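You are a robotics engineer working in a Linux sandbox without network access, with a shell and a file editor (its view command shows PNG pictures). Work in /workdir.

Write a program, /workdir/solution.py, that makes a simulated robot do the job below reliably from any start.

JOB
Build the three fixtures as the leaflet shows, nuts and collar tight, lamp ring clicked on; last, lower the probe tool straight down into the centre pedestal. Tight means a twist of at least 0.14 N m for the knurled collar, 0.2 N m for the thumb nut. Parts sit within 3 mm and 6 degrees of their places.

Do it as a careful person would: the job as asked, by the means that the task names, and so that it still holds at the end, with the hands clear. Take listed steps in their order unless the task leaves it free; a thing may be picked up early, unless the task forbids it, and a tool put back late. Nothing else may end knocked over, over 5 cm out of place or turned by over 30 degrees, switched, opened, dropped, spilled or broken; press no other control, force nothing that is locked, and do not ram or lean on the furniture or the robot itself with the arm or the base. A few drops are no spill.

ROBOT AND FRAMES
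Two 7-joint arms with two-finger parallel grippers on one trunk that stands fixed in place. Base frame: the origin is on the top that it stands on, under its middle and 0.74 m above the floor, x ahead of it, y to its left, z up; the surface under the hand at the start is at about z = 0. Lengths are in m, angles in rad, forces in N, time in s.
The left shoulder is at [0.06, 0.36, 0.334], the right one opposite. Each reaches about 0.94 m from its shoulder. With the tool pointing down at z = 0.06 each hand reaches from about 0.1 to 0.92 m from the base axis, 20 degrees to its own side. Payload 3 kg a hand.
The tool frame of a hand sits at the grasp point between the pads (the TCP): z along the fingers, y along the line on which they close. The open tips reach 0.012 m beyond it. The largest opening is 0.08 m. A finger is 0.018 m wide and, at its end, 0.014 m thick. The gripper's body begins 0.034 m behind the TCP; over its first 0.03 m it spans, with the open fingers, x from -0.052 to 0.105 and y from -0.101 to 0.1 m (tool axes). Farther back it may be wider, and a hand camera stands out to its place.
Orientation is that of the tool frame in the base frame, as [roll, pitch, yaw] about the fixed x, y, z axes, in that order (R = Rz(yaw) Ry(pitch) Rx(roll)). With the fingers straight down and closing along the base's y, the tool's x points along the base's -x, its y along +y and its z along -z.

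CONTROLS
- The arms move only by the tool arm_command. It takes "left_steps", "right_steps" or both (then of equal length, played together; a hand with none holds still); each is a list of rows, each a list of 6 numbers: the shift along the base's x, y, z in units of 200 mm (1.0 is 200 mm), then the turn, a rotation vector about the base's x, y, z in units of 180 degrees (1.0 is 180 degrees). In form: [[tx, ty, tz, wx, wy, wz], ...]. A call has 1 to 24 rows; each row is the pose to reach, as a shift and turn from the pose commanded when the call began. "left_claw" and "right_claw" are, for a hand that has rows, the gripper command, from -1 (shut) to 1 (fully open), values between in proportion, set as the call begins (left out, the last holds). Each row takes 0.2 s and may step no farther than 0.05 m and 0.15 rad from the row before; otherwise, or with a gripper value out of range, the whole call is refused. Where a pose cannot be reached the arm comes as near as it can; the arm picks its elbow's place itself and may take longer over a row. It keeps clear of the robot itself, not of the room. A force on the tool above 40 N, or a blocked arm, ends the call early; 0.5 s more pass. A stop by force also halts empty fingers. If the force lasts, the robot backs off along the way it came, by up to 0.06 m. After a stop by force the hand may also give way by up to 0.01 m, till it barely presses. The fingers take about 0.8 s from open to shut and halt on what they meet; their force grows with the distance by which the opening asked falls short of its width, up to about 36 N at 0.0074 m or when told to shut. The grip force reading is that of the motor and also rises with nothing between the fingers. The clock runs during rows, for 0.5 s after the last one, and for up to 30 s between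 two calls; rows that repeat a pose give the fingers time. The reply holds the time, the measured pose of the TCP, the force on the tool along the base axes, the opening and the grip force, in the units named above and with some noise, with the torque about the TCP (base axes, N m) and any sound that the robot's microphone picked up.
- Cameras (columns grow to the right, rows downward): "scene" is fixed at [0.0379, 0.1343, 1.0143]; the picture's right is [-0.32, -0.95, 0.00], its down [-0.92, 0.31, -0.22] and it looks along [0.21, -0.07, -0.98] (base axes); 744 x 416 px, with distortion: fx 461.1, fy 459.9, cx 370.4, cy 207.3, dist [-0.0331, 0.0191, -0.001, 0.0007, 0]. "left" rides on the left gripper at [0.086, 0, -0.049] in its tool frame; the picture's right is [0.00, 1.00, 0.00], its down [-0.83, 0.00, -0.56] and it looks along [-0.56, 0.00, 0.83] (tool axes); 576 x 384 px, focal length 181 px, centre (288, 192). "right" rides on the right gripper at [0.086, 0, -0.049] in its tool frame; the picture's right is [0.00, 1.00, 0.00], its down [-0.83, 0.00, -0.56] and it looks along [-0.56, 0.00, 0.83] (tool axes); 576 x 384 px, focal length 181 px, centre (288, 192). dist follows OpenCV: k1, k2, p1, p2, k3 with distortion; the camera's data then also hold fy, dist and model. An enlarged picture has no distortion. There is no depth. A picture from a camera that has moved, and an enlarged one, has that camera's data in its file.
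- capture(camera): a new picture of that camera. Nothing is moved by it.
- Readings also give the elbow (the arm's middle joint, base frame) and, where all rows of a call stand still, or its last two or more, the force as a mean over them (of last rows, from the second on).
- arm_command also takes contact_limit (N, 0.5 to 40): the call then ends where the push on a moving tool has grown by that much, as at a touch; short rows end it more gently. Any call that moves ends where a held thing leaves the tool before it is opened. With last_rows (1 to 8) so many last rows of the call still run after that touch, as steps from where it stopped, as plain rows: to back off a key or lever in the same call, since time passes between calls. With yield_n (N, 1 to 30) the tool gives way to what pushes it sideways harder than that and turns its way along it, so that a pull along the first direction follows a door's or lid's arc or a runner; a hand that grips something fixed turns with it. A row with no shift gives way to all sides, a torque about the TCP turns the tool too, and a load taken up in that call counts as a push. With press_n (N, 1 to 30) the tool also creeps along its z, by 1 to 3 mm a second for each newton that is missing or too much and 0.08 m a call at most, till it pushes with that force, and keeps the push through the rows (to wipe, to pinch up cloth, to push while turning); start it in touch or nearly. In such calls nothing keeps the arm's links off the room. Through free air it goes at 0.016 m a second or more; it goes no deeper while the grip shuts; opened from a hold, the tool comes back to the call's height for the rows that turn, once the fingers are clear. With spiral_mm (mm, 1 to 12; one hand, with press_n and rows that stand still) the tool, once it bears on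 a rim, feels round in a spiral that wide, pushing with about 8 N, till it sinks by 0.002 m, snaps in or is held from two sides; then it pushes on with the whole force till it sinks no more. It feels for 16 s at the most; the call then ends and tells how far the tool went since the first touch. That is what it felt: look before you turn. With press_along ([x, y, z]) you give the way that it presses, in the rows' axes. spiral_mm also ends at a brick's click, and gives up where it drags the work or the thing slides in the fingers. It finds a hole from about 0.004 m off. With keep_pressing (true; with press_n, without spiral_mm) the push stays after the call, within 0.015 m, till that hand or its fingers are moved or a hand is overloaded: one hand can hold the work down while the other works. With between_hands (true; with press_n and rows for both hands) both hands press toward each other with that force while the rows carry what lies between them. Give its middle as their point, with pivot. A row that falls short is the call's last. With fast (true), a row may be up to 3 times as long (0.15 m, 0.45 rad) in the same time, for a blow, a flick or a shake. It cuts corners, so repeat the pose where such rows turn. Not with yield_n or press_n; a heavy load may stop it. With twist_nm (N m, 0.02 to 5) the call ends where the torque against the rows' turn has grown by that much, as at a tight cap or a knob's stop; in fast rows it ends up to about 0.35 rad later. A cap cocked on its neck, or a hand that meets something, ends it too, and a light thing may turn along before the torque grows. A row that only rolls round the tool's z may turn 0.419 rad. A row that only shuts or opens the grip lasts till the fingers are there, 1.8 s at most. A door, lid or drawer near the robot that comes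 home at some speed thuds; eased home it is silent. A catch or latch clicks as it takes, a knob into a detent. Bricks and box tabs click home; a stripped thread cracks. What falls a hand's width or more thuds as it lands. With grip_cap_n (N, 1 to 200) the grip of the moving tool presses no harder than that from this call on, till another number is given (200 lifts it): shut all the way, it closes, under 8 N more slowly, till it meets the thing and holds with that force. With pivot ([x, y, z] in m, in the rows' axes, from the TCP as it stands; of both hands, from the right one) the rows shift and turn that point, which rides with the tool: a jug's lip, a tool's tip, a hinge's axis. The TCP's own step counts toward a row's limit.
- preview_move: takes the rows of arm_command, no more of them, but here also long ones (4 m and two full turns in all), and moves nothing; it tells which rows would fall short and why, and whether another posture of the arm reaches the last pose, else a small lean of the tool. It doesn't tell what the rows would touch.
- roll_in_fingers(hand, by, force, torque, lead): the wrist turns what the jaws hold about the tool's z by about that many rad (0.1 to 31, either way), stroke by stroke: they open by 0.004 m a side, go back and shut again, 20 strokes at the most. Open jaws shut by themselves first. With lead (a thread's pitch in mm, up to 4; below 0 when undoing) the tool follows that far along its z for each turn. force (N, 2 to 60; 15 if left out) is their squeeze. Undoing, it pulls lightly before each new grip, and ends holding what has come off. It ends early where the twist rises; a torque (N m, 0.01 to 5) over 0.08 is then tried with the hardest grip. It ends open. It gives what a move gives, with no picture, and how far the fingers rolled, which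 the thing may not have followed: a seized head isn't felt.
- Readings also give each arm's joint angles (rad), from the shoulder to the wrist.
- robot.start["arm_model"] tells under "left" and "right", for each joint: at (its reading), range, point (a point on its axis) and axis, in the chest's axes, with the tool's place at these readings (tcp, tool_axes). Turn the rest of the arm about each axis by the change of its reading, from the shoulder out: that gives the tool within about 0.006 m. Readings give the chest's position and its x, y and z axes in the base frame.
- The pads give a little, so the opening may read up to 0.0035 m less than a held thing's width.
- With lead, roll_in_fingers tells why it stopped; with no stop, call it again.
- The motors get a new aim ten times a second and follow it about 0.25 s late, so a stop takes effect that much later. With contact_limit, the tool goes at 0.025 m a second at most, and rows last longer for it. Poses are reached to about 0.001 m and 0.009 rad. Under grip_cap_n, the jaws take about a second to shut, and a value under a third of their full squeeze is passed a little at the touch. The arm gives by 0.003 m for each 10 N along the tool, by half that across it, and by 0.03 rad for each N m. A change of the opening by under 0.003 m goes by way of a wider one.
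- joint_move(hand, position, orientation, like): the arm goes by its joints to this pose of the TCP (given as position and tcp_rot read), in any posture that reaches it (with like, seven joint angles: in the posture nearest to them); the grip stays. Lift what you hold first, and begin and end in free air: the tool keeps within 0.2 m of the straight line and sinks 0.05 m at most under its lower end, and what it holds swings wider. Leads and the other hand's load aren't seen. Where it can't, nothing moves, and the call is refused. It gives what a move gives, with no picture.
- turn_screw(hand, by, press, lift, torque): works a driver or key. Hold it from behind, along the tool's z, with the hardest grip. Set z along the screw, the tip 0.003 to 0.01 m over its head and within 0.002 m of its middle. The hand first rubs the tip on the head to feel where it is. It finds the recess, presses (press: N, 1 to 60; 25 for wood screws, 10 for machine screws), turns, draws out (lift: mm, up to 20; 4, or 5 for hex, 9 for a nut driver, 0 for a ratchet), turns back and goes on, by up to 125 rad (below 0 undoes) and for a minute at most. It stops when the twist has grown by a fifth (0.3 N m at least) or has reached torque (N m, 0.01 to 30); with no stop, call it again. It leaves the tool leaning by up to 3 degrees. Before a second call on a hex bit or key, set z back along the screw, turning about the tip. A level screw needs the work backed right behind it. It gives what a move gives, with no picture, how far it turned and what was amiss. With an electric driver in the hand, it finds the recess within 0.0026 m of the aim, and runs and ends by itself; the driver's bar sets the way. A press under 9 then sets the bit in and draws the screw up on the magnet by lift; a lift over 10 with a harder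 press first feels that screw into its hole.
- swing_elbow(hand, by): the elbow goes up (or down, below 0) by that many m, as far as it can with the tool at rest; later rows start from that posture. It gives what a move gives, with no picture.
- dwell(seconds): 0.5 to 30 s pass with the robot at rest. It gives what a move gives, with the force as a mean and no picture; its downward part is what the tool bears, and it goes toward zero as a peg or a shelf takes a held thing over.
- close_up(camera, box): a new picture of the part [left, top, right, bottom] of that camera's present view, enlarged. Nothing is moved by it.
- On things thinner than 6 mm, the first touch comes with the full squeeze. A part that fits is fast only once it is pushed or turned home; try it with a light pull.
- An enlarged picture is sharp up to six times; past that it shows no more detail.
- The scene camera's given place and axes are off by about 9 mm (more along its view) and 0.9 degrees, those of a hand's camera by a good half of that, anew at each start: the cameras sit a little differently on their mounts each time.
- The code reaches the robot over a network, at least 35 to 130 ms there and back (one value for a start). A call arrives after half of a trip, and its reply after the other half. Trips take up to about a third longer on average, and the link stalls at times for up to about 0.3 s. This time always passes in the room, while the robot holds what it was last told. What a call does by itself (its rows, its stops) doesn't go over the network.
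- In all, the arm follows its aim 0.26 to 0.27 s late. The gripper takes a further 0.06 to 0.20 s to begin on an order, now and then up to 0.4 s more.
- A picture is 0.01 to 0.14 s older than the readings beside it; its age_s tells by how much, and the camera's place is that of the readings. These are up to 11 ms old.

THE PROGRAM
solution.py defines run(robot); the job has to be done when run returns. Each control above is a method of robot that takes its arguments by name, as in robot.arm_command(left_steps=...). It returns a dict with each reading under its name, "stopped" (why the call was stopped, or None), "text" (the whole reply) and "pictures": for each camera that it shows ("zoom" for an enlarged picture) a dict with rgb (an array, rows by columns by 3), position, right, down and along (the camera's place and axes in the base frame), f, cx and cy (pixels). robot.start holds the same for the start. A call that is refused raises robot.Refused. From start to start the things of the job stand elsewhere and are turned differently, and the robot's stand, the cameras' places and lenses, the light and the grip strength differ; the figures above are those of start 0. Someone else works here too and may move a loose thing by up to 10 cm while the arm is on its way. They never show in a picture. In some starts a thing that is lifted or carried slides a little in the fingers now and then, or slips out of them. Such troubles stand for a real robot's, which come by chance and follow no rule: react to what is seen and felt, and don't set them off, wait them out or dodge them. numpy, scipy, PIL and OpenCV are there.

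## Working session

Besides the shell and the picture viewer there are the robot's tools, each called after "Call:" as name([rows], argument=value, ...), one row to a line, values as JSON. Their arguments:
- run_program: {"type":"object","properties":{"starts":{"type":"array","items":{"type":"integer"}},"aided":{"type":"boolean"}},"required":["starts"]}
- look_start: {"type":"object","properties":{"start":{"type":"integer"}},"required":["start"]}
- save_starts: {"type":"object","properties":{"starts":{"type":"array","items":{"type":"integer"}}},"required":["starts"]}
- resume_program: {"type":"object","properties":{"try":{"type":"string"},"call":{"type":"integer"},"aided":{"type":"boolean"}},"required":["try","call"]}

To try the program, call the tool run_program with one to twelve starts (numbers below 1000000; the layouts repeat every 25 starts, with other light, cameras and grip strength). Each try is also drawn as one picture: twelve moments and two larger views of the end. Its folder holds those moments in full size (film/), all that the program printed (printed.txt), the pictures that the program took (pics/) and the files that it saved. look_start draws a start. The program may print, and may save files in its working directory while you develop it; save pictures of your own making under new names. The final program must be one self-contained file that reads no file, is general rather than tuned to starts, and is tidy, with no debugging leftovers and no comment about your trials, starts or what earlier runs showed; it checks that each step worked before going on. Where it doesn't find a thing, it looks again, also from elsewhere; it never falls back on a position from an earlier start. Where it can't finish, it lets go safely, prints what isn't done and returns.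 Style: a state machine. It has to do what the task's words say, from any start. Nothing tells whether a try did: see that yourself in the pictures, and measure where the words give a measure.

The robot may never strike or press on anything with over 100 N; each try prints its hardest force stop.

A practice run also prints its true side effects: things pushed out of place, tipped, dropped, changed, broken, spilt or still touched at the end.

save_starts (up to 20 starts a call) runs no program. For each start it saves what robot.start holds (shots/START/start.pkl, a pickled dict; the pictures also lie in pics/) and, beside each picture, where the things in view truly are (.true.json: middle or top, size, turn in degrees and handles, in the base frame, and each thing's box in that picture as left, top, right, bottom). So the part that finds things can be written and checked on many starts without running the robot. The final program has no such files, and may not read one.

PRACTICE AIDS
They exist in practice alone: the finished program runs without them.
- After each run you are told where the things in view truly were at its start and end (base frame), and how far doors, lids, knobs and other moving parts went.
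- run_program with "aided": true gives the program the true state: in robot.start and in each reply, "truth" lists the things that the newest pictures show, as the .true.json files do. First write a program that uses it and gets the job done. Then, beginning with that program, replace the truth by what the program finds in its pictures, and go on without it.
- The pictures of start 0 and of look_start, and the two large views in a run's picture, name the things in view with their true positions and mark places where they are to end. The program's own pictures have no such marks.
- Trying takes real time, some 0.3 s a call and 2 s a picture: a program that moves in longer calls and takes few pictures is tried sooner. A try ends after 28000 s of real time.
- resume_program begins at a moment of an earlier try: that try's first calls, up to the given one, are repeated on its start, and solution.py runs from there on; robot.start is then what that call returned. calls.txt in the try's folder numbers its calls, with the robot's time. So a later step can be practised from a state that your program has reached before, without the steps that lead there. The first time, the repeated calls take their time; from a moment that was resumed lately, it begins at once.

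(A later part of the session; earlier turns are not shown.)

```bash
cd /workdir && cat src/a_head.py src/b_parts.py src/c_fit.py
```

```text
"""Builds the three fixtures of the FIXTURE ROW leaflet with two arms and their hand cameras."""
from collections import namedtuple
from copy import copy
from enum import Enum
from functools import lru_cache
from itertools import chain, islice

import cv2
import numpy as np
from scipy.optimize import least_squares
from scipy.spatial import cKDTree
from scipy.spatial.transform import Rotation

MM = 0.001
DEG = np.pi / 180
UP = np.array([0.0, 0.0, 1.0])
HANDS = ("left", "right")


# ---------------------------------------------------------------- geometry

def turn(vector):
    return Rotation.from_rotvec(vector).as_matrix()


def turn_of(matrix):
    return Rotation.from_matrix(matrix).as_rotvec()


def wrap(angle, period=2 * np.pi):
    return (angle + period / 2) % period - period / 2


def unit(vector):
    return vector / np.linalg.norm(vector, axis=-1, keepdims=True)


class Pose:
    """A rigid placement: a position p and a rotation R."""

    def __init__(self, p=(0, 0, 0), R=None):
        self.p = np.array(p, float)
        self.R = np.eye(3) if R is None else R

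    @staticmethod
    def level(p, yaw):
        return Pose(p, turn(UP * yaw))

    def __mul__(self, other):
        return Pose(self.p + self.R @ other.p, self.R @ other.R)

    def inv(self):
        return Pose(-self.p @ self.R, self.R.T)

    def to_world(self, points):
        return np.asarray(points) @ self.R.T + self.p

    def to_local(self, points):
        return (np.asarray(points) - self.p) @ self.R

    def shifted(self, offset):
        return Pose(self.p + offset, self.R)

    def turned(self, rotation, about):
        """The pose turned by a rotation vector in its own axes, about a point in its own frame."""
        R = turn(rotation)
        return self * Pose(about - R @ about, R)

    @property
    def yaw(self):
        return np.arctan2(self.R[1, 0] - self.R[0, 1], self.R[0, 0] + self.R[1, 1])

    @property
    def tilt(self):
        return np.arccos(np.clip(self.R[2, 2], -1, 1))


class Prism:
    """An upright prism with a rounded-rectangle outline, given in mm.

    kind: "solid" has edges and hides things, "bulk" only hides things,
    "rim" is the mouth of a hole, "under" one in the underside, and "line" is a printed outline.
    """

    def __init__(self, kind, u, v, half_u, half_v, corner, low, high):
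        self.kind = kind
        self.centre = np.array([u, v]) * MM
        self.half = np.array([half_u, half_v]) * MM
        self.corner, self.low, self.high = corner * MM, low * MM, high * MM
        self.measures = np.r_[self.centre, self.half - self.corner, self.corner, (low + high) * MM / 2, (high - low) * MM / 2]

    def outline(self, spacing):
        """Points round the outline and the outward normal at each."""
        a, b = self.half - self.corner
        points, normals = [], []
        for k, (su, sv) in enumerate(((1, 1), (-1, 1), (-1, -1), (1, -1))):
            if self.corner > 0.4 * MM:
                n = max(int(self.corner * np.pi / 2 / spacing), 5 if max(a, b) < 1e-6 else 1)
                angle = (k + (np.arange(n) + 0.5) / n) * np.pi / 2
                normals.append(np.c_[np.cos(angle), np.sin(angle)])
                points.append([su * a, sv * b] + self.corner * normals[-1])
            normal = np.array([(su - sv) / 2, (su + sv) / 2])
            half_side, along = (a, [1, 0]) if normal[1] else (b, [0, 1])
            n = int(2 * half_side / spacing + 0.5)
            if n:
                steps = ((np.arange(n) + 0.5) / n * 2 - 1) * half_side
                normals.append(np.tile(normal, (n, 1)))
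                points.append(normal * self.half + steps[:, None] * along)
        return np.vstack(points) + self.centre, np.vstack(normals)


def box(half_u, half_v, corner, low, high, u=0, v=0, kind="solid"):
    return Prism(kind, u, v, half_u, half_v, corner, low, high)


def rod(radius, low, high, u=0, v=0, kind="solid"):
    return Prism(kind, u, v, radius, radius, radius, low, high)


def hole(radius, z, u=0, v=0):
    return Prism("rim", u, v, radius, radius, radius, z, z)


def bore(radius, u=0, v=0):
    return Prism("under", u, v, radius, radius, radius, 0, 0)


def pocket(half_u, half_v, corner, z, u=0, v=0, kind="rim"):
    return Prism(kind, u, v, half_u, half_v, corner, z, z)


def bodies(shape):
    return [prism for prism in shape if prism.kind in ("solid", "bulk")]


def shape_size(shape):
    """How far the shape reaches from its upright axis."""
    return max(np.linalg.norm(np.abs(p.centre) + p.half - p.corner) + p.corner for p in shape)


def moved(shape, u, z):
    """A copy of the shape, shifted by so many mm."""
    return [Prism(p.kind, p.centre[0] / MM + u, p.centre[1] / MM, *p.half / MM, p.corner / MM, p.low / MM + z, p.high / MM + z)
            for p in shape]


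def skin(shape, spacing=3 * MM):
    """Points spread over the walls and tops of a shape."""
    points = []
    for prism in bodies(shape):
        rim = prism.outline(spacing)[0]
        for z in np.linspace(prism.low, prism.high, int((prism.high - prism.low) / (8 * MM)) + 2):
            points.append(np.c_[rim, np.full(len(rim), z)])
        top = step_grid(*((half, 8 * MM) for half in prism.half), 0) + np.r_[prism.centre, prism.high]
        points.append(top[distance([prism], top) < 1e-6])
    return np.vstack(points)


def distance(shape, points):
    """Signed distance of each point (last axis x, y, z) from the shape."""
    x, y, z = np.reshape(points, (-1, 3)).T.astype(np.float32, order="C")
    u, v, half_u, half_v, corner, middle, half_height = np.float32([prism.measures for prism in bodies(shape)]).T[..., None]

    def beyond(a, b):
        return np.sqrt(np.maximum(a, 0) ** 2 + np.maximum(b, 0) ** 2) + np.minimum(np.maximum(a, b), 0)

    side = beyond(np.abs(x - u) - half_u, np.abs(y - v) - half_v) - corner
    return beyond(side, np.abs(z - middle) - half_height).min(0).reshape(np.shape(points)[:-1])


def nearby(points, centre, radius):
    """Those of the points that are within the radius of the centre, seen from above."""
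    return points[(points[:, 0] - centre[0]) ** 2 + (points[:, 1] - centre[1]) ** 2 < radius ** 2]


def step_grid(*ranges):
    """All combinations of the ranges, each a (limit, stride) pair or 0."""
    lines = [np.arange(-round(r[0] / r[1]), round(r[0] / r[1]) + 1) * r[1] if r else [0.0] for r in ranges]
    return np.stack(np.meshgrid(*lines, indexing="ij"), -1).reshape(-1, len(ranges))


# ---------------------------------------------------------------- the things of the job
# Sizes in mm. A thing's frame has its origin under its middle, u along the row and v away from the robot.

class Kind:
    """What a thing looks like.

    face: the height of the outline by which it is searched for.
    period: the turn after which it looks the same (0 for a round thing).
    paint: a prism inside it, on whose outline the colour is read.
    tint: its colour against the table's, as log red/green and log blue/green.
    topples: the turns about u and v, in degrees, after which it can also lie still.
    """

    def __init__(self, name, shape, face=0, period=360, paint=None, tint=(0, 0), topples=()):
        self.name, self.shape, self.paint, self.tint = name, shape, paint, np.array(tint)
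        self.face, self.period = face * MM, period * DEG
        self.height = max(prism.high for prism in shape)
        self.middle = UP * self.height / 2
        self.size = shape_size(shape)
        self.reach = np.hypot(self.size, self.height / 2)
        self.skin = skin(shape)
        self.toppled = [self.grounded(Pose(-self.middle).turned(np.r_[angles, 0] * DEG, self.middle)) for angles in topples]

    def grounded(self, pose, level=0.0):
        """The pose shifted up or down so that the thing's lowest point is at this level."""
        return pose.shifted(UP * (level - self.lowest(pose)))

    def lowest(self, pose):
        return pose.to_world(self.skin)[:, 2].min()


SIDE, OVER = (90, 0), (180, 0)
RUST, BRASS, RED = (0.6, -0.38), (0.22, -0.7), (1.2, 0.08)
BASE_PLATE = Kind("base plate", [
    box(178.4, 58.3, 0, 0, 12, v=0.6), pocket(46.7, 26.7, 0, 12, u=-118, kind="line"),
    pocket(31.7, 40.75, 0, 12, v=11, kind="line"), pocket(52.7, 26.7, 0, 12, u=122, kind="line"),
    rod(2.5, 12, 20.5, -158, -18, "bulk"), rod(2.5, 12, 22, -22.2, 0, "bulk"), rod(2.5, 12, 22, 22.2, 0, "bulk"),
    rod(2.5, 12, 19.5, 106, 0, "bulk"), rod(3, 12, 37, -86.2, 0, "bulk"), rod(3, 12, 38, 158.7, 0, "bulk")],
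    12, 360, pocket(170, 50, 0, 10))
PARTS_RACK = Kind("parts rack", [box(84.5, 16.5, 0, 3, 13.5), box(98.5, 16.6, 0, 0, 3)],
                  13.5, 180, pocket(80, 13, 0, 8), RUST)
TOOL_RACK = Kind("tool rack", [box(84, 14, 0, 38.4, 49.5), box(98, 14, 0, 0, 3),
                               box(3, 14, 0, 3, 38.4, u=-81), box(3, 14, 0, 3, 38.4, u=81)],
                 49.5, 180, pocket(80, 11, 0, 42), RUST)
LEAFLET = Kind("leaflet", [box(210, 148.5, 0, -1, 0, v=148.5)])
LEAFLET_SLOPE = 62 * DEG
STAND = Kind("plate stand", [box(28, 15, 0, 0, 3), box(2, 15, 0, 3, 11, u=-11), box(2, 15, 0, 3, 11, u=11)],
             3, 180, pocket(25, 12, 0, 2), RUST)

ROTARY = Kind("rotary base", [
    box(46, 26, 3, 0, 12), hole(10.3, 12, -14), hole(3.7, 12, 32), hole(2.8, 12, -40, -18),
    rod(1.9, 12, 16.3, -30, 12), rod(1.9, 12, 16.3, 2, -12)], 12, 360, pocket(42, 22, 0, 9), topples=[(180, 0)])
NEST = Kind("nest base", [
    box(51.8, 25.9, 3, 0, 12.6), pocket(31.4, 20.45, 0, 12.6, u=-16), hole(3, 8.6, -16), hole(3.55, 12.6, 36.5)],
    12.6, 360, pocket(48, 22, 0, 9), topples=[OVER])
PEDESTAL = Kind("pedestal block", [
    box(30.4, 39.9, 3, 0, 5.1), box(13.4, 13.4, 0, 5.1, 33.5, v=-11), rod(11, 33.5, 39.7, 0, -11),
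    hole(8.85, 39.7, 0, -11), rod(9.1, 5.1, 15, 0, 25.3), hole(7.5, 15, 0, 25.3),
    hole(3.1, 5.1, -22.5, -11), hole(3.1, 5.1, 22.5, -11)], 5.1, 360, pocket(27, 36, 0, 4),
    topples=[(65, 0), (0, 64), (0, -64)])
HOUSING = Kind("reader housing", [
    box(30.8, 19.9, 4, 0, 14.4), pocket(26.9, 16, 2, 14.4), hole(2.9, 12.9, 16, 5)],
    14.4, 360, pocket(26, 16, 0, 12), (0.12, -0.7), [OVER])
STEEL = Kind("steel plate", [
    box(21.8, 18.9, 2, 0, 4.9), hole(10.7, 4.9), hole(2.75, 4.9, -16, 12), hole(2.75, 4.9, 16, -12)],
    4.9, 180, pocket(18, 15, 8, 4), topples=[OVER])
NUTS = [Kind(name, [rod(12.2, 7, 16.9), hole(3.25, 16.9), rod(7.4, 0, 7)], 16.9, 0, hole(8, 15), BRASS, [SIDE, OVER])
        for name in ("first thumb nut", "second thumb nut")]
BLUE_RING = Kind("blue ring", [rod(14.9, 0, 9), hole(10.95, 9)], 9, 0, hole(13, 8), (-0.68, 0.56), [SIDE])
LAMP_RING = Kind("lamp ring", [rod(11.3, 0, 10), hole(3.1, 10)], 10, 0, hole(7.5, 9), RED, [SIDE, OVER])
COLLAR = Kind("knurled collar", [rod(13.6, 0, 13), hole(8.75, 13)], 13, 0, hole(11.2, 12), topples=[SIDE, OVER])
CELL = Kind("green cell", [rod(7.05, 0, 23.6), rod(2.15, 23.6, 25)], 23.6, 0, hole(3, 22), topples=[SIDE])
CHROME = Kind("chrome barrel", [rod(9.9, 0, 36), hole(7.15, 36)], 36, 0, hole(8.5, 35), topples=[SIDE, OVER])
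CORE = Kind("brass core", [rod(8.9, 23.7, 30.8), pocket(1.75, 4.5, 0, 30.8), rod(6.8, 0, 23.7)],
            30.8, 180, hole(6.5, 29), BRASS, [(85, 0), OVER])
CONTACT = Kind("spring contact", [rod(5.4, 0, 37), rod(1.7, 37, 40.3)], 37, 0, hole(3.5, 25), RED, [SIDE])
BARREL = Kind("pedestal barrel", [rod(8.5, 0, 62), hole(2.5, 62)], 62, 0, hole(5.5, 60), topples=[SIDE, OVER])
PROBE = Kind("probe tool", [
    box(14.6, 9.9, 3.5, 51.5, 64), box(9.1, 7.8, 0, 47, 51.5), box(6.35, 6.35, 0, 35.4, 47), rod(1.1, 0, 35.4),
    pocket(3.8, 5.7, 0, 64, u=-8.3), pocket(3.8, 5.7, 0, 64, u=8.3), box(20.5, 1.5, 0, 54, 58, kind="bulk")],
    64, 180, pocket(11, 7, 0, 60), topples=[SIDE, (80, 0), OVER])
KEY = Kind("key tool", [
    box(15.7, 10.7, 3.5, 45.2, 61.3), box(10.8, 9.1, 0, 39.6, 45.2), box(8.35, 8.35, 0, 24.5, 39.6),
    box(1.33, 3.9, 0, 0, 24.5), pocket(3.8, 5.7, 0, 61.3, u=-9.5), pocket(3.8, 5.7, 0, 61.3, u=9.5),
    box(21.5, 1.5, 0, 50, 54, kind="bulk")], 61.3, 180, pocket(12, 8, 0, 57), topples=[SIDE, (82, 0), OVER])
STYLUS = Kind("stylus tool", [
    box(13.8, 10.35, 3.5, 53.6, 68.7), box(8.9, 8.9, 0, 49, 53.6), box(7.1, 7.1, 0, 38, 49), rod(2.44, 0, 38),
    pocket(3.8, 5.7, 0, 68.7, u=-7.55), pocket(3.8, 5.7, 0, 68.7, u=7.55), box(19.5, 1.5, 0, 58, 62, kind="bulk")],
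    68.7, 180, pocket(10, 7, 0, 64), topples=[SIDE, (82, 0), OVER])
TOOLS = (PROBE, KEY, STYLUS)

# What each rack holds: the part, its place along the rack and the height of its foot.
SLOTS = {PARTS_RACK: ((CHROME, -63, 4), (CORE, -21, 4), (CONTACT, 21, 4), (BARREL, 63, 4)),
         TOOL_RACK: ((PROBE, -56, 14.5), (KEY, 0, 25.5), (STYLUS, 56, 12))}


class Thing:
    """A thing of some kind and where it was last seen."""

    def __init__(self, kind, pose):
        self.kind, self.pose, self.points = kind, pose, pose.to_world(kind.skin)


# ---------------------------------------------------------------- pictures and edge fitting

class View:
    """One picture, with the place of the hand that took it and of the camera on that hand."""

    def __init__(self, picture, hand, mount, blockers=()):
        self.f = picture["f"]
        self.middle = np.array([picture["cx"], picture["cy"]]) - 0.5
        self.size = np.array(picture["rgb"].shape[1::-1])
        self.hand, self.camera = hand, hand * mount
        self.blockers = list(blockers)
        self.smooth = cv2.GaussianBlur(picture["rgb"].astype(np.float32), (0, 0), 0.8)
        self.grey = np.median(np.log(self.smooth[::6, ::6].reshape(-1, 3) + 8), 0)

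    def behind(self, blockers):
        """The same view, with more things (pose, shape) in the way."""
        view = copy(self)
        view.blockers = self.blockers + blockers
        return view

    def project(self, points, camera=None):
        q = (camera or self.camera).to_local(points)
        depth = np.maximum(q[..., 2], 1e-3)
        return self.middle + self.f * q[..., :2] / depth[..., None], depth

    def inside(self, pixels, margin=2):
        return ((pixels >= margin) & (pixels <= self.size - 1 - margin)).all(-1)

    def sample(self, pixels, image=None):
        pixels = np.clip(pixels, -9, 9999).astype(np.float32)
        flat = pixels.reshape(len(pixels), -1, 2)
        image = self.smooth if image is None else image
        found = cv2.remap(image, flat, None, cv2.INTER_LINEAR, borderMode=cv2.BORDER_REPLICATE)
        return found.reshape(pixels.shape[:-1] + image.shape[2:])

    def on_plane(self, pixels, z):
        rays = np.c_[(np.atleast_2d(pixels) - self.middle) / self.f, np.ones(len(np.atleast_2d(pixels)))]
        rays = rays @ self.camera.R.T
        return self.camera.p + rays * ((z - self.camera.p[2]) / rays[:, 2:])


def given_camera(picture):
    axes = np.array([picture["right"], picture["down"], picture["along"]], float).T
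    return Pose(picture["position"], Rotation.from_matrix(axes).as_matrix())


RAY_STEPS = np.array([1.2, 2.2, 3.5, 5, 7, 10, 13, 17, 21, 26, 32, 38, 45, 53, 62, 72]) * MM


def hidden(points, eye, pose, shape, margin):
    """Which points the shape at this pose hides from the eye."""
    points, eye = pose.to_local(points), pose.to_local(eye)
    rays, covered = unit(eye - points), np.zeros(len(points), bool)
    gaps = distance(shape, points[:, None] + rays[:, None] * (np.array([9, 27, 45, 63]) * MM)[:, None])
    near = gaps.min(1, initial=1) < 9 * MM + margin
    covered[near] = distance(shape, points[near, None] + rays[near, None] * RAY_STEPS[:, None]).min(1, initial=1) < margin
    return covered


def visible_edges(shape, pose, view, spacing):
    """The shape's edge points that the view sees: points and tangents (part frame), prism numbers."""
    eye = pose.to_local(view.camera.p)
    points, tangents, owners = [], [], []
    for number, prism in enumerate(shape):
        if prism.kind == "bulk":
            continue
        xy, normals = prism.outline(spacing)
        along = np.c_[-normals[:, 1], normals[:, 0], np.zeros(len(xy))]
        facing = ((eye[:2] - xy) * normals).sum(1) > 0.15 * np.abs(eye[2] - prism.low)
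        every = np.ones(len(xy), bool)
        face_on = (eye[2] > prism.high) != (prism.kind == "under")
        rings = [(prism.high, every if face_on else facing & (prism.kind == "solid"))]
        if prism.kind == "solid":
            rings.append((prism.low, facing if eye[2] > prism.low else every))
            fine, outward = prism.outline(0.15 * MM if prism.corner > 0.4 * MM else spacing)
            if (np.abs(eye[:2] - prism.centre) > prism.half).any():
                ahead = prism.centre - eye[:2]
                rays = fine - eye[:2]
                bearing = np.arctan2(rays @ [-ahead[1], ahead[0]], rays @ ahead)
                heights = np.arange(prism.low + 0.8 * MM, prism.high - 0.7 * MM, spacing)
                if np.linalg.norm(ahead) > 0.3 * abs(eye[2] - prism.high):
                    for k in (bearing.argmin(), bearing.argmax()):
                        points.append(np.c_[np.tile(fine[k], (len(heights), 1)), heights])
                        tangents.append(np.tile(UP, (len(heights), 1)))
                        owners.append(np.full(len(heights), number))
        for z, keep in rings:
            points.append(np.c_[xy, np.full(len(xy), z)][keep])
            tangents.append(along[keep])
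            owners.append(np.full(keep.sum(), number))
    points, tangents, owners = np.vstack(points), np.vstack(tangents), np.concatenate(owners)
    world = pose.to_world(points)
    recessed = np.array([prism.kind == "rim" for prism in shape])[owners] & (distance(shape, points) < -MM)
    keep = view.inside(view.project(world)[0], 4) & (recessed | ~hidden(world, view.camera.p, pose, shape, -0.25 * MM))
    for other_pose, other_shape in view.blockers:
        keep &= ~hidden(world, view.camera.p, other_pose, other_shape, 0.5 * MM)
    return points[keep], tangents[keep], owners[keep]


class Edges:
    """The edge strength across each visible edge point of a shape in one view."""

    def __init__(self, shape, pose, view, reach, spacing):
        self.view = view
        self.points, tangents, self.owners = visible_edges(shape, pose, view, spacing)
        if len(self.points) == 0:
            return
        world = pose.to_world(self.points)
        self.pixels, depth = view.project(world)
        along = unit(view.project(world + tangents @ pose.R.T * 0.1 * MM)[0] - self.pixels + 1e-9)
        self.normals = along[:, ::-1] * [1, -1]
        self.scale = depth / view.f
        width = min(reach / np.median(self.scale) + 1.5, 110)
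        self.offsets = np.arange(-round(2 * width), round(2 * width) + 1) / 2
        wide = np.arange(-round(2 * width) - 6, round(2 * width) + 7) / 2
        spots = self.pixels[:, None] + wide[:, None] * self.normals[:, None]
        profile = sum(view.sample(spots + k * along[:, None]) for k in (-1.5, 0, 1.5)) / 3
        before, after = profile[:, 3:-9], profile[:, 9:-3]
        self.response = np.linalg.norm(after - before, axis=-1)
        level = np.maximum(np.linalg.norm(before, axis=-1), np.linalg.norm(after, axis=-1))
        self.strength = self.response / (level + 40)
        printed = np.array([prism.kind == "line" for prism in shape])[self.owners]
        if printed.any():
            grey = profile[printed].mean(-1)
            self.response[printed] = (grey[:, :-12] + grey[:, 12:]) / 2 - grey[:, 6:-6]
            sides = np.minimum(grey[:, :-12], grey[:, 12:])
            self.strength[printed] = np.maximum(sides - grey[:, 6:-6], 0) / (sides + 25)
        self.strength[~view.inside(spots[:, 6:-6])] = 0

    def match(self, reach):
        """For each point the best edge near it: its pixel and how much it counts."""
        r, rows = self.response, np.arange(len(self.points))
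        peak = np.zeros(r.shape, bool)
        peak[:, 1:-1] = (r[:, 1:-1] >= r[:, :-2]) & (r[:, 1:-1] > r[:, 2:])
        distance = self.offsets * self.scale[:, None]
        width = np.maximum(reach, 1.5 * self.scale)[:, None]
        merit = peak * self.strength / (self.strength + 0.25) * np.exp(-(distance / width) ** 2)
        k = np.clip(merit.argmax(1), 1, r.shape[1] - 2)
        left, top, right = r[rows, k - 1], r[rows, k], r[rows, k + 1]
        nudge = np.clip((left - right) / np.minimum(2 * (left - 2 * top + right), -1e-6), -0.5, 0.5)
        self.found = self.pixels + (self.offsets[k] + nudge / 2)[:, None] * self.normals
        self.weight = np.clip((self.strength[rows, k] - 0.025) / 0.07, 0, 1) * peak[rows, k]

    def errors(self, pose, camera=None):
        pixels = self.view.project(pose.to_world(self.points), camera)[0]
        return ((pixels - self.found) * self.normals).sum(1) * self.scale


def nudged(pose, step, axes, pivot):
    """The pose shifted and turned by a step of six numbers, given along axes and about a pivot."""
    R = turn(axes @ step[3:])
    return Pose(pivot + R @ (pose.p - pivot) + axes @ step[:3], R @ pose.R)


class Fit:
    """A fitted pose, with the share of the expected edges that the pictures confirm."""

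    def __init__(self, pose, support, count):
        self.pose, self.support, self.count = pose, support, count

    @property
    def evidence(self):
        """By how many points the confirmed edges outweigh the missing ones."""
        return (self.support - 0.38) * self.count


def fit_shape(shape, guess, views, spread, reach=1.5 * MM, axes=None, pivot=None):
    """Fits a shape to the edges in the views. spread: how far each of the six freedoms may be off."""
    axes = np.eye(3) if axes is None else axes
    pivot = guess.p if pivot is None else pivot
    spread = np.maximum(np.array(spread, float), 1e-7)
    spacing = np.clip(shape_size(shape) / 25, 0.6 * MM, 5 * MM)
    step = np.zeros(6)
    reaches = [r for r in np.array([5, 3, 2, 1.2, 0.8]) * MM if r < reach]
    for reach in [reach] + reaches + [0.5 * MM, 0.4 * MM]:
        pose = nudged(guess, step, axes, pivot)
        sets = [Edges(shape, pose, view, 1.5 * reach, spacing) for view in views]
        sets = [edges for edges in sets if len(edges.points)]
        if not sets:
            return Fit(guess, 0.0, 0)
        for edges in sets:
            edges.match(reach)
        weight = np.concatenate([edges.weight for edges in sets])
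        pixel = np.concatenate([edges.scale for edges in sets])

        def errors(trial):
            placed = nudged(guess, trial, axes, pivot)
            return np.concatenate([edges.errors(placed) for edges in sets])

        error = errors(step)
        slope = np.array([errors(step + 1e-5 * e) - error for e in np.eye(6)]).T / 1e-5
        noise = np.maximum(reach / 2.5, 0.6 * pixel)
        change = np.zeros(6)
        for _ in range(6):
            w = 0.15 * weight / (noise ** 2 + (error + slope @ change) ** 2)
            system = slope.T @ (slope * w[:, None]) + np.diag(spread ** -2)
            change = np.linalg.solve(system, -slope.T @ (w * error) - step / spread ** 2)
        step = step + change
    close = np.abs(errors(step)) < np.maximum(0.45 * MM, 1.1 * pixel)
    return Fit(nudged(guess, step, axes, pivot), float(np.mean(close * np.minimum(2 * weight, 1))), len(close))


def scan_shape(shape, guess, views, steps, axes=None, pivot=None, keep=1):
    """Tries many small steps (rows of six numbers) and returns the poses whose edges match best."""
    axes = np.eye(3) if axes is None else axes
    pivot = guess.p if pivot is None else pivot
    size = shape_size(shape)
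    score = np.zeros(len(steps))
    for view in views:
        points, tangents, _ = visible_edges(shape, guess, view, max(size / 14, MM))
        if len(points) == 0:
            continue
        world = guess.to_world(points)
        pixels, depth = view.project(world)
        along = unit(view.project(world + tangents @ guess.R.T * 0.1 * MM)[0] - pixels + 1e-9)
        doubled = np.c_[along[:, 1] ** 2 - along[:, 0] ** 2, -2 * along[:, 0] * along[:, 1]]
        field = edge_field(view.smooth, max(0.45 * MM * view.f / np.median(depth), 0.7))
        for rotation in np.unique(steps[:, 3:], axis=0):
            chosen = np.flatnonzero((steps[:, 3:] == rotation).all(1))
            turned = nudged(guess, np.r_[0, 0, 0, rotation], axes, pivot).to_world(points)
            spots = view.project(turned + (steps[chosen, :3] @ axes.T)[:, None])[0]
            agree = (view.sample(spots, field) * doubled).sum(-1) * view.inside(spots, 0)
            score[chosen] += np.maximum(agree, 0).mean(1)
    weights = np.array([1, 1, 1, size, size, size])
    best = []
    while len(best) < keep and score.max() > -1:
        k = score.argmax()
        best.append(nudged(guess, steps[k], axes, pivot))
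        score[np.linalg.norm((steps - steps[k]) * weights, axis=1) < 2.2 * MM] = -1
    return best or [guess]


def edge_field(image, blur):
    """Edge direction at each pixel as a doubled angle, its length saturating with contrast."""
    gx, gy = (cv2.Sobel(image, cv2.CV_32F, *d, ksize=3, scale=0.125) for d in ((1, 0), (0, 1)))
    xx, yy, xy = (gx * gx).sum(-1), (gy * gy).sum(-1), (gx * gy).sum(-1)
    floor = (0.03 * np.linalg.norm(image, axis=-1) + 1.5) ** 2
    field = np.dstack([xx - yy, 2 * xy]) / (xx + yy + floor)[..., None]
    return cv2.GaussianBlur(field.astype(np.float32), (0, 0), blur)


def search_shape(shape, guess, views, steps, spread, axes=None, pivot=None, keep=3):
    """A scan followed by a fit of its best results."""
    starts = scan_shape(shape, guess, views, steps, axes, pivot, keep)
    fits = [fit_shape(shape, start, views, spread, 1.2 * MM, axes, pivot) for start in starts]
    return max(fits, key=lambda fit: fit.support)
```

```bash
cd /workdir && cat src/d_find.py src/e_arm.py
```

```text
# ---------------------------------------------------------------- searching the table

def tint_match(kind, colours, view):
    """How well colours (0 to 255) agree with the kind's tint, from 0 to 1."""
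    logs = np.log(colours + 8) - view.grey
    tints = logs[..., ::2] - logs[..., 1:2]
    if not kind.tint.any():
        return np.clip(2 - np.linalg.norm(tints, axis=-1) / 0.16, 0, 1)
    way = unit(kind.tint)
    along, across = tints @ way, np.abs(tints @ [-way[1], way[0]])
    return np.clip(along / (0.25 * kind.tint @ way), 0, 1) * np.clip(2 - across / (0.22 * np.abs(along) + 0.02), 0, 1)


def paint_points(kind):
    xy = kind.paint.outline(kind.size / 12)[0]
    return np.c_[xy, np.full(len(xy), kind.paint.high)]


def tint_share(kind, pose, views):
    """The share of the thing's surface that shows its colour."""
    points = pose.to_world(paint_points(kind))
    shares = [np.zeros(1)]
    for view in views:
        pixels = view.project(points)[0]
        shares.append(tint_match(kind, view.sample(pixels), view)[view.inside(pixels)])
    return np.concatenate(shares).mean()


def flatten(kind, views, z, low, high, pitch):
    """Edge directions and tint of the views on the level plane at height z; rows run along x."""
    xs, ys = (np.arange(low[k], high[k], pitch) for k in (0, 1))
    grid = np.stack(np.broadcast_arrays(xs[:, None], ys[None, :], z), -1)
    layers = np.zeros((3,) + grid.shape[:2], np.float32)
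    for view in views:
        pixels = view.project(grid)[0]
        seen = view.inside(pixels, -0.5)
        if seen.any():
            image = view.sample(pixels)
            layers[:2, seen] = edge_field(image, 1.1)[seen].T
            layers[2, seen] = tint_match(kind, image[seen], view)
    return layers


def template(points, normals, paint, half, pitch):
    """What the layers of flatten() hold round a thing with these edge points and points of its colour."""
    kernel = np.zeros((2 * half + 1, 2 * half + 1, 3), np.float32)
    doubled = np.c_[normals[:, 1] ** 2 - normals[:, 0] ** 2, 2 * normals[:, 0] * normals[:, 1]]
    edge_cells, paint_cells = (tuple(np.clip(np.round(xy / pitch + half), 0, 2 * half).astype(int).T) for xy in (points, paint))
    np.add.at(kernel[..., :2], edge_cells, doubled / max(len(points), 1))
    np.add.at(kernel[..., 2], paint_cells, 0.5 / len(paint))
    return kernel


def best_matches(layers, templates, radius, count=12):
    """The cells at which one of the templates matches the layers best, each with that template's number."""
    scores = [sum(cv2.filter2D(layers[k], -1, kernel[..., k], borderType=cv2.BORDER_CONSTANT) for k in range(3)) for kernel in templates]
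    best, numbers = np.max(scores, 0), np.argmax(scores, 0)
    for _ in range(count):
        i, j = np.unravel_index(best.argmax(), best.shape)
        if best[i, j] < 0.5:
            return
        yield np.array([i, j]), numbers[i, j]
        best[max(i - radius, 0):i + radius + 1, max(j - radius, 0):j + radius + 1] = 0


def candidates(kind, views, zone, foot=0.0):
    """Level poses in the zone (two corners) at which edges and tint best match the thing's face."""
    pitch = MM if kind.size < 25 * MM else 1.5 * MM if kind.size < 90 * MM else 3 * MM
    low, high = np.min(zone, 0) - kind.size, np.max(zone, 0) + kind.size
    yaws = np.arange(0, kind.period, 2.5 * pitch / kind.size) if kind.period else np.zeros(1)
    face = [p.outline(pitch / 2) for p in kind.shape if p.kind not in ("bulk", "under") and abs(p.high - kind.face) < 2 * MM]
    outline = [np.vstack(x) for x in zip(*face)] + [kind.paint.outline(pitch)[0]]
    templates = (template(*(xy @ turn(UP * yaw)[:2, :2].T for xy in outline), int(kind.size / pitch) + 2, pitch) for yaw in yaws)
    for cell, number in best_matches(flatten(kind, views, foot + kind.face, low, high, pitch), templates, int(0.3 * kind.size / pitch) + 2):
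        yield Pose.level(np.r_[low + cell * pitch, foot], yaws[number])


def toppled_candidates(kind, rest, view, foot):
    """Poses at which edges and tint in the view best match the thing as it looks after toppling."""
    pitch = MM if kind.reach < 25 * MM else 1.5 * MM
    z = foot + rest.to_world(kind.middle)[2]
    corners = view.on_plane(view.size * [(0, 0), (0, 1), (1, 0), (1, 1), (0.5, 0.5)], z)[:, :2]
    centre = corners[-1]
    low, high = np.maximum(corners.min(0), centre - 0.16), np.minimum(corners.max(0), centre + 0.16)
    span = 2 * np.pi if rest.tilt < 170 * DEG else kind.period
    yaws = np.arange(0, span, 2.5 * pitch / kind.reach) if span else np.zeros(1)
    free = copy(view)
    free.blockers = []

    def look(yaw):
        pose = Pose.level(np.r_[centre, foot], yaw) * rest
        points, tangents, _ = visible_edges(kind.shape, pose, free, pitch)
        points, ahead, paint = (view.on_plane(view.project(pose.to_world(local))[0], z)[:, :2] - centre
                                for local in (points, points + tangents * 0.1 * MM, paint_points(kind)))
        return template(points, unit(ahead - points + 1e-12)[:, ::-1] * [1, -1], paint, int(1.3 * kind.reach / pitch), pitch)

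    for cell, number in best_matches(flatten(kind, [view], z, low, high, pitch), map(look, yaws), int(0.4 * kind.reach / pitch) + 2):
        yield Pose.level(np.r_[low + cell * pitch, foot], yaws[number]) * rest


def clashes(kind, pose, things):
    """Whether a thing at this pose would stand in, or right under, one of the others."""
    points = pose.to_world(kind.skin[::3])
    for other in things:
        local = other.pose.to_local(points)
        if other.kind is LEAFLET:
            inside = (np.abs(local[:, 0]) < 0.215) & (local[:, 2] < 0)
        else:
            inside = distance(other.kind.shape, local) < -2 * MM
        if inside.mean() > 0.08:
            return True
    return False


def spins(kind, pose):
    """The pose, and the turns of it about its own axis in which only small features differ."""
    stride = 20 * DEG if kind is CORE and pose.tilt < 30 * DEG else np.pi
    return [pose * Pose.level((0, 0, 0), yaw) for yaw in np.arange(0, max(kind.period - DEG, DEG), stride)]


def lookalikes(kind, pose):
    """The poses in which the thing has much the same outline."""
    poses = [pose]
    if kind.toppled and (pose.tilt > 30 * DEG or kind.toppled[-1].tilt > 170 * DEG):
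        poses.append(pose.turned([0, np.pi, 0], kind.middle))
    return [spin for each in poses for spin in spins(kind, each)]


def plausible(kind, poses, views, things, share=0.5):
    """Those of the poses that show the thing's colour and are not taken by other things."""
    return (pose for pose in poses if tint_share(kind, pose, views) > share and not clashes(kind, pose, things))


def find_loose(kind, views, zone, things, foot=0.0):
    """The best fit of a loose part that stands at the height foot, or None."""
    spread = [3 * MM, 3 * MM, 0.2 * MM, 0.002, 0.002, 0.1]
    if kind is STEEL:
        spread[2:5] = 10 * MM, 0.3, 0.3
    fits = []
    for start in islice(plausible(kind, candidates(kind, views, zone, foot), views, things), 3):
        fits += [fit_shape(kind.shape, pose, views, spread, 2 * MM) for pose in spins(kind, start)]
        if max(fit.support for fit in fits) > 0.72:
            break
    return max((fit for fit in fits if fit.support > 0.42), key=lambda fit: fit.support, default=None)


def find_toppled(kind, views, things, foot=0.0):
    """Fits of a part that has fallen over and lies at the height foot."""
    spread = [3 * MM, 3 * MM, 0.5 * MM, 0.01, 0.01, 0.1]
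    return [fit_shape(kind.shape, start, views, spread, 2 * MM, pivot=start.to_world(kind.middle))
            for rest in kind.toppled for view in views
            for start in islice(plausible(kind, toppled_candidates(kind, rest, view, foot), views, things), 2)]


def find_rack(kind, views, zone, things):
    """The best fit of a rack together with what it holds, or None."""
    shape = kind.shape + [prism for part, u, z in SLOTS.get(kind, ()) for prism in moved(part.shape, u, z)]
    steps = step_grid((27 * MM, 1.5 * MM), (18 * MM, 1.5 * MM), 0, 0, 0, (3 * DEG, 1.5 * DEG))
    starts = plausible(kind, candidates(kind, views, zone), views, things, 0.25)
    fits = [search_shape(shape, start * Pose.level((0, 0, 0), yaw), views, steps,
                         [3 * MM, 3 * MM, 0.2 * MM, 0.002, 0.002, 0.05], start.R, keep=1)
            for start in islice(starts, 2) for yaw in ((0, np.pi) if kind in SLOTS else (0,))]
    return max((fit for fit in fits if fit.support > 0.4), key=lambda fit: fit.support, default=None)


def find_plate(views):
    """The level pose of the base plate, if all the views agree on it, or None."""
    steps = step_grid((15 * MM, 1.5 * MM), (15 * MM, 1.5 * MM), (8 * MM, 4 * MM), 0, 0, 0)
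    zone = np.array([(0.15, -0.3), (0.5, 0.3)])
    for start in chain(*(islice(candidates(BASE_PLATE, [view], zone), 3) for view in views)):
        pose = Pose.level(start.p, wrap(start.yaw + np.pi / 2, np.pi) - np.pi / 2)
        fits = [search_shape(BASE_PLATE.shape, pose, [view], steps, [0.01, 0.01, 0.01, 0.02, 0.02, 0.03], keep=1) for view in views]
        if np.mean([fit.support for fit in fits]) > 0.54:
            return Pose.level(np.mean([fit.pose.p for fit in fits], 0) * [1, 1, 0], np.mean([fit.pose.yaw for fit in fits]))
    return None


def find_leaflet(views, plate):
    """The best fit of the leaflet, which stands beyond the base plate and faces the robot."""
    guess = plate * Pose((0, 0.17, 0), turn([LEAFLET_SLOPE, 0, 0]))
    steps = step_grid((0.2, 4 * MM), (0.075, 3 * MM), 0, 0, 0, (18 * DEG, DEG))
    spread = [5 * MM, 5 * MM, 0.3 * MM, 0.02, 0.002, 0.03]
    starts = scan_shape(LEAFLET.shape, guess, views, steps, plate.R, keep=4)
    return max((fit_shape(LEAFLET.shape, start, views, spread, 4 * MM, plate.R) for start in starts), key=lambda fit: fit.support)


def calibrate(views, plate):
    """Where the camera sits on its mount and where the base plate lies, from views of the plate's lines."""
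    sets = []
    for view in views:
        steps = step_grid((18 * MM, 1.5 * MM), (18 * MM, 1.5 * MM), (8 * MM, 4 * MM), 0, 0, 0)
        fit = search_shape(BASE_PLATE.shape, plate, [view], steps, [0.01, 0.01, 0.01, 0.02, 0.02, 0.03], pivot=view.hand.p * [1, 1, 0])
        if fit.support > 0.45:
            edges = Edges(BASE_PLATE.shape, fit.pose, view, MM, 3 * MM)
            edges.match(0.5 * MM)
            edges.weight *= (np.abs(edges.errors(fit.pose)) < 0.4 * MM) * np.where(edges.owners > 0, 1, 0.1)
            sets.append(edges)
    if len(sets) < len(views) - 1:
        return None
    spread = np.array([8 * MM] * 3 + [DEG] * 3 + [20 * MM, 20 * MM, 0.2 * MM, 0.1 * DEG, 0.1 * DEG, 3 * DEG])

    def placed(x):
        return CAMERA * Pose(x[:3], turn(x[3:6])), nudged(plate, x[6:], np.eye(3), plate.p)

    def errors(x):
        mount, pose = placed(x)
        misses = [e.errors(pose, e.view.hand * mount) * e.weight / np.linalg.norm(e.weight) for e in sets]
        return np.r_[np.concatenate(misses) / (0.12 * MM), x / spread]

    solved = least_squares(errors, np.zeros(12), x_scale=spread)
    return placed(solved.x)


# ---------------------------------------------------------------- the arms

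# The hand frame is the tool frame turned over: z runs up the fingers, the camera sits at -x.
FLIP = np.diag([-1.0, 1.0, -1.0])
CAMERA = Pose([-0.086, 0, 0.049], turn([0, -np.arcsin(0.5617), 0]) @ np.array([[0, 1, 0], [1, 0, 0], [0, 0, -1.0]]))
FOCAL, PICTURE = 181.1, np.array([576, 384])
FULL_OPENING = 80 * MM
TIP = 12 * MM
NO_WAY = "there is no way there"


@lru_cache(maxsize=64)
def gripper(opening):
    """The hand as prisms in the hand frame, the two fingertips last."""
    half = opening / MM / 2
    shape = [box(32, 101, 12, 34, 100, kind="bulk"), box(12, 20, 2, 39, 75, u=41, kind="bulk"),
             box(10, 13, 2, 42, 72, u=-86, kind="bulk"), box(38, 13, 2, 54, 75, u=-70, kind="bulk"),
             rod(55, 100, 250, kind="bulk")]
    for half_u, half_v, low, high in ((10.5, 13, 18, 34), (10.5, 10, 5, 18), (9, 7, -12, 5)):
        shape += [box(half_u, half_v, 1, low, high, v=side * (half + half_v), kind="bulk") for side in (-1, 1)]
    return shape


def hand_pose(p, yaw, lean=0.0):
    """lean > 0 points the fingers toward the camera's side."""
    return Pose(p, turn(UP * yaw) @ turn([0, lean, 0]))


Shot = namedtuple("Shot", "picture pose opening")


class Link:
    """The robot with its newest readings and the sounds that it has heard."""

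    def __init__(self, robot):
        self.robot, self.readings, self.heard = robot, robot.start, ""

    def call(self, control, **arguments):
        reply = getattr(self.robot, control)(**arguments)
        if "left_position" in reply:
            self.readings = reply
        self.heard += "".join(line for line in reply["text"].splitlines() if line.startswith("heard"))
        return reply


class Chain:
    """The seven joints of an arm."""

    def __init__(self, model, chest):
        self.at, self.axes = np.array(model["at"]), unit(np.array(model["axis"]))
        self.points = np.add(model["point"], chest)
        self.low, self.high = np.transpose(model["range"]) + [[0.02], [-0.02]]
        self.hand = Pose(np.add(model["tcp"], chest), Rotation.from_matrix(np.transpose(model["tool_axes"])).as_matrix() @ FLIP)

    def forward(self, joints):
        """The hand's pose, and how it changes with each joint."""
        link, axes, points = Pose(), [], []
        for R, axis, point in zip(turn(self.axes * (joints - self.at)[:, None]), self.axes, self.points):
            axes.append(link.R @ axis)
            points.append(link.to_world(point))
            link = link * Pose(point - R @ point, R)
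        hand = link * self.hand
        return hand, np.hstack([np.cross(axes, hand.p - points) / 0.3, axes]).T

    def solve(self, pose, joints):
        """The joint angles near these that reach the pose, or None."""
        for _ in range(25):
            hand, slope = self.forward(joints)
            miss = np.r_[(pose.p - hand.p) / 0.3, turn_of(pose.R @ hand.R.T)]
            if np.linalg.norm(miss) < 0.004:
                return joints
            for _ in range(2):
                change = slope.T @ np.linalg.solve(slope @ slope.T + 3e-4 * np.eye(6), miss)
                slope = slope * ~((joints <= self.low) & (change < 0) | (joints >= self.high) & (change > 0))
            joints = np.clip(joints + change * min(1, 0.3 / np.abs(change).max()), self.low, self.high)
        return None

    def follow(self, joints, poses):
        """The joint angles after going through the poses, or None."""
        for pose in poses:
            if joints is not None:
                joints = self.solve(pose, joints)
        return joints


class Arm:
    """One arm with its gripper and camera. Its poses are hand frames; aim is the one last commanded."""

    def __init__(self, link, hand):
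        self.link, self.hand = link, hand
        self.side = 1 if hand == "left" else -1
        start = link.robot.start
        self.chain = Chain(start["arm_model"][hand], start["chest position"])
        self.shoulder = self.chain.points[0]
        self.base, self.other_base = self.shoulder * [1, 1, 0], self.shoulder * [1, -1, 0]
        self.mount, self.aim = CAMERA, self.pose
        self.shots = [Shot(start["pictures"][hand], self.pose, self.opening)]
        self.match_readings()

    def reading(self, name):
        return self.link.readings[f"{self.hand}_{name}"]

    @property
    def pose(self):
        R = Rotation.from_euler("xyz", self.reading("tcp_rot")).as_matrix()
        return Pose(self.reading("position"), R @ FLIP)

    @property
    def opening(self):
        return self.reading("opening")

    @property
    def joints(self):
        return np.array(self.reading("joint angles"))

    def bearing(self, point):
        return np.arctan2(point[1] - self.base[1], point[0] - self.base[0])

    def roll(self, pose):
        """The hand's yaw as seen from the arm's base, on the branch that the last joint can reach."""
        middle = -45 * DEG * self.side
        return wrap(pose.yaw - self.bearing(pose.p) - middle) + middle

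    def between(self, a, b, stride):
        """Poses from a to b along an arc round the arm's base, no more than the stride (shift, turn) apart."""
        ends = np.array([np.r_[np.linalg.norm((pose.p - self.base)[:2]), self.bearing(pose.p), pose.p[2], self.roll(pose),
                               turn_of(turn(-UP * pose.yaw) @ pose.R)] for pose in (a, b)])
        change = ends[1] - ends[0]
        if abs(wrap(change[3])) < 25 * DEG:
            change[3] = wrap(change[3])
        length = np.linalg.norm(change[:3] * [1, ends[:, 0].max(), 1])
        angle = np.hypot(change[1] + change[3], np.linalg.norm(change[4:])) + 0.3 * np.linalg.norm(change[4:])
        n = max(int(np.ceil(max(length / stride[0], angle / stride[1]))), 1)
        rows = ends[0] + np.arange(1, n + 1)[:, None] / n * change
        return [Pose(self.base + [r * np.cos(bearing), r * np.sin(bearing), z], turn(UP * (bearing + roll)) @ turn(swing))
                for r, bearing, z, roll, *swing in rows]

    def trace(self, path, stride=(0.03, 0.3)):
        poses = list(path[:1])
        for pose in path[1:]:
            poses += self.between(poses[-1], pose, stride)
        return poses

    def posture(self, path):
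        """Joint angles at the start and the end of the path, with the elbow upright, or None."""
        seed = np.array([-self.side * self.bearing(path[0].p), 0, 0, 2.4, 0, 0.7, self.side * self.roll(path[0])])
        first = self.chain.solve(path[0], seed)
        last = self.chain.follow(first, self.trace(path))
        if last is None or max(first[3], last[3]) > self.chain.high[3] - 0.015 or abs(last[2]) > 0.9:
            return None
        return first, last

    def steps(self, start, poses):
        rows = [np.r_[(pose.p - start.p) / 0.2, turn_of(pose.R @ start.R.T) / np.pi] for pose in poses]
        return {f"{self.hand}_steps": np.round(rows, 6).tolist()}

    def move(self, *path, opening=None, speed=0.22, rest=0, **options):
        """Goes through the poses of the path and rests there for so many rows. Returns why it was stopped, or None."""
        poses = self.trace((self.aim,) + path, (speed * 0.2, 0.14))
        poses += poses[-1:] * rest
        if opening is not None:
            options[f"{self.hand}_claw"] = float(np.clip(2 * opening / FULL_OPENING - 1, -1, 1))
        for k in range(0, len(poses) - 1, 24):
            reply = self.link.call("arm_command", **self.steps(poses[k], poses[k + 1:k + 25]), **options)
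            stopped = reply["stopped"] or (NO_WAY if "out of reach" in reply["text"] else None)
            if stopped:
                break
        self.aim, way = poses[-1], poses[-1].p - poses[0].p
        if stopped and "contact_limit" in options:
            self.aim = self.aim.shifted(way * ((self.pose.p - self.aim.p) @ way) / (way @ way))
        if "press_n" in options or np.linalg.norm(self.aim.p - self.pose.p) > 5 * MM:
            self.aim = self.pose
        return stopped

    def swing(self, goal, joints):
        """Goes to the goal by turning the joints evenly to these angles. Returns why it was stopped, or None."""
        legs = int(np.abs(joints - self.joints)[:6].max() / 1.1) + 1
        for number, like in enumerate(np.linspace(self.joints, joints, legs + 1)[1:], 1):
            pose = goal if number == legs else self.chain.forward(like)[0]
            try:
                stopped = self.link.call("joint_move", hand=self.hand, position=pose.p.tolist(), like=like.tolist(),
                                         orientation=Rotation.from_matrix(pose.R @ FLIP).as_euler("xyz").tolist())["stopped"]
            except self.link.robot.Refused:
                return NO_WAY
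            self.aim = self.pose if stopped else pose
            if stopped:
                return stopped
        return None

    def settle(self, pose, above=UP):
        """Comes down to the pose in shrinking steps and works off what is missing, as finely as the arm steps."""
        gap = np.linalg.norm(pose.p - self.aim.p)
        self.move(*[pose.shifted(above * back * MM) for back in (20, 9, 4, 1.5, 0) if back * MM < max(gap - MM, 5 * MM)])
        raised = pose.shifted(above * 2 * MM)
        for share in (0.3, 0.6, 0.6):
            miss, swing = self.pose.p - pose.p, turn_of(self.pose.R @ pose.R.T)
            if np.abs(miss).max() < 0.75 * MM and np.abs(swing).max() < 0.5 * DEG:
                break
            self.aim = Pose(pose.p + share * miss, turn(share * swing) @ pose.R)
            self.move(raised, pose, raised, pose)

    def touch(self, pose, force):
        """Creeps toward the pose until it meets that force. Returns why it was stopped, or None."""
        return self.move(pose, speed=0.0125, contact_limit=force)

    def set_opening(self, opening):
        return self.move(self.aim, opening=opening)

    def slack(self, pose):
        """A quick measure of how far the pose is from the limits of the elbow and the last joint."""
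        flange, axis = pose.to_world(UP * 0.207), pose.R[:, 2]
        inward = self.shoulder + UP * 0.1 - flange
        span = np.linalg.norm(flange + 0.088 * unit(inward - axis * (inward @ axis)) - self.shoulder)
        return min(span - 0.221, (0.705 - span) / 2, (155 * DEG - abs(self.roll(pose) + 45 * DEG * self.side)) / 10)

    def can_follow(self, *path):
        poses = self.trace((self.aim,) + path)
        return "every row is in reach" in self.link.call("preview_move", **self.steps(poses[0], poses[1:25]))["text"]

    def eye_at(self, point, yaw, lean=0.0):
        """The hand pose that puts the camera at the point."""
        pose = hand_pose((0, 0, 0), yaw, lean)
        return pose.shifted(point - (pose * CAMERA).p)

    def match_readings(self):
        """Finds by how much the places given with the pictures differ from the arm's readings."""
        given = [given_camera(shot.picture) for shot in self.shots]
        misses = [camera.p - (shot.pose * CAMERA).p for camera, shot in zip(given, self.shots)]
        rows = [np.c_[np.eye(3), camera.R[:, 2]] for camera in given] + [[0, 0, 0.1, 0]]
        x = np.linalg.lstsq(np.vstack(rows), np.r_[np.concatenate(misses), 0], rcond=None)[0]
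        self.bias, self.given_mount = x[:3], CAMERA * Pose(UP * x[3])

    def view(self, shot):
        hand = given_camera(shot.picture).shifted(-self.bias) * self.given_mount.inv()
        return View(shot.picture, hand, self.mount, [(hand, gripper(shot.opening))])

    def shoot(self, window=None):
        """A picture, or an enlarged window (left, top, right, bottom) of it."""
        if window is None:
            picture = self.link.call("capture", camera=self.hand)["pictures"][self.hand]
        else:
            picture = self.link.call("close_up", camera=self.hand, box=[int(x) for x in window])["pictures"]["zoom"]
        return Shot(picture, self.pose, self.opening)

    def look(self, points, margin=4):
        """The sharpest picture that shows all the points."""
        q = (self.pose * self.mount).to_local(np.atleast_2d(points))
        pixels = np.clip(PICTURE / 2 + FOCAL * q[:, :2] / np.maximum(q[:, 2:], 0.01), 0, PICTURE)
        low, high = pixels.min(0) - margin, pixels.max(0) + margin
        size = np.ceil(np.clip(((high - low) / PICTURE).max(), 1 / 6, 1) * 192) * PICTURE / 192
        corner = np.clip(np.round((low + high - size) / 2), 0, PICTURE - size)
        return self.shoot(np.r_[corner, corner + size])
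```

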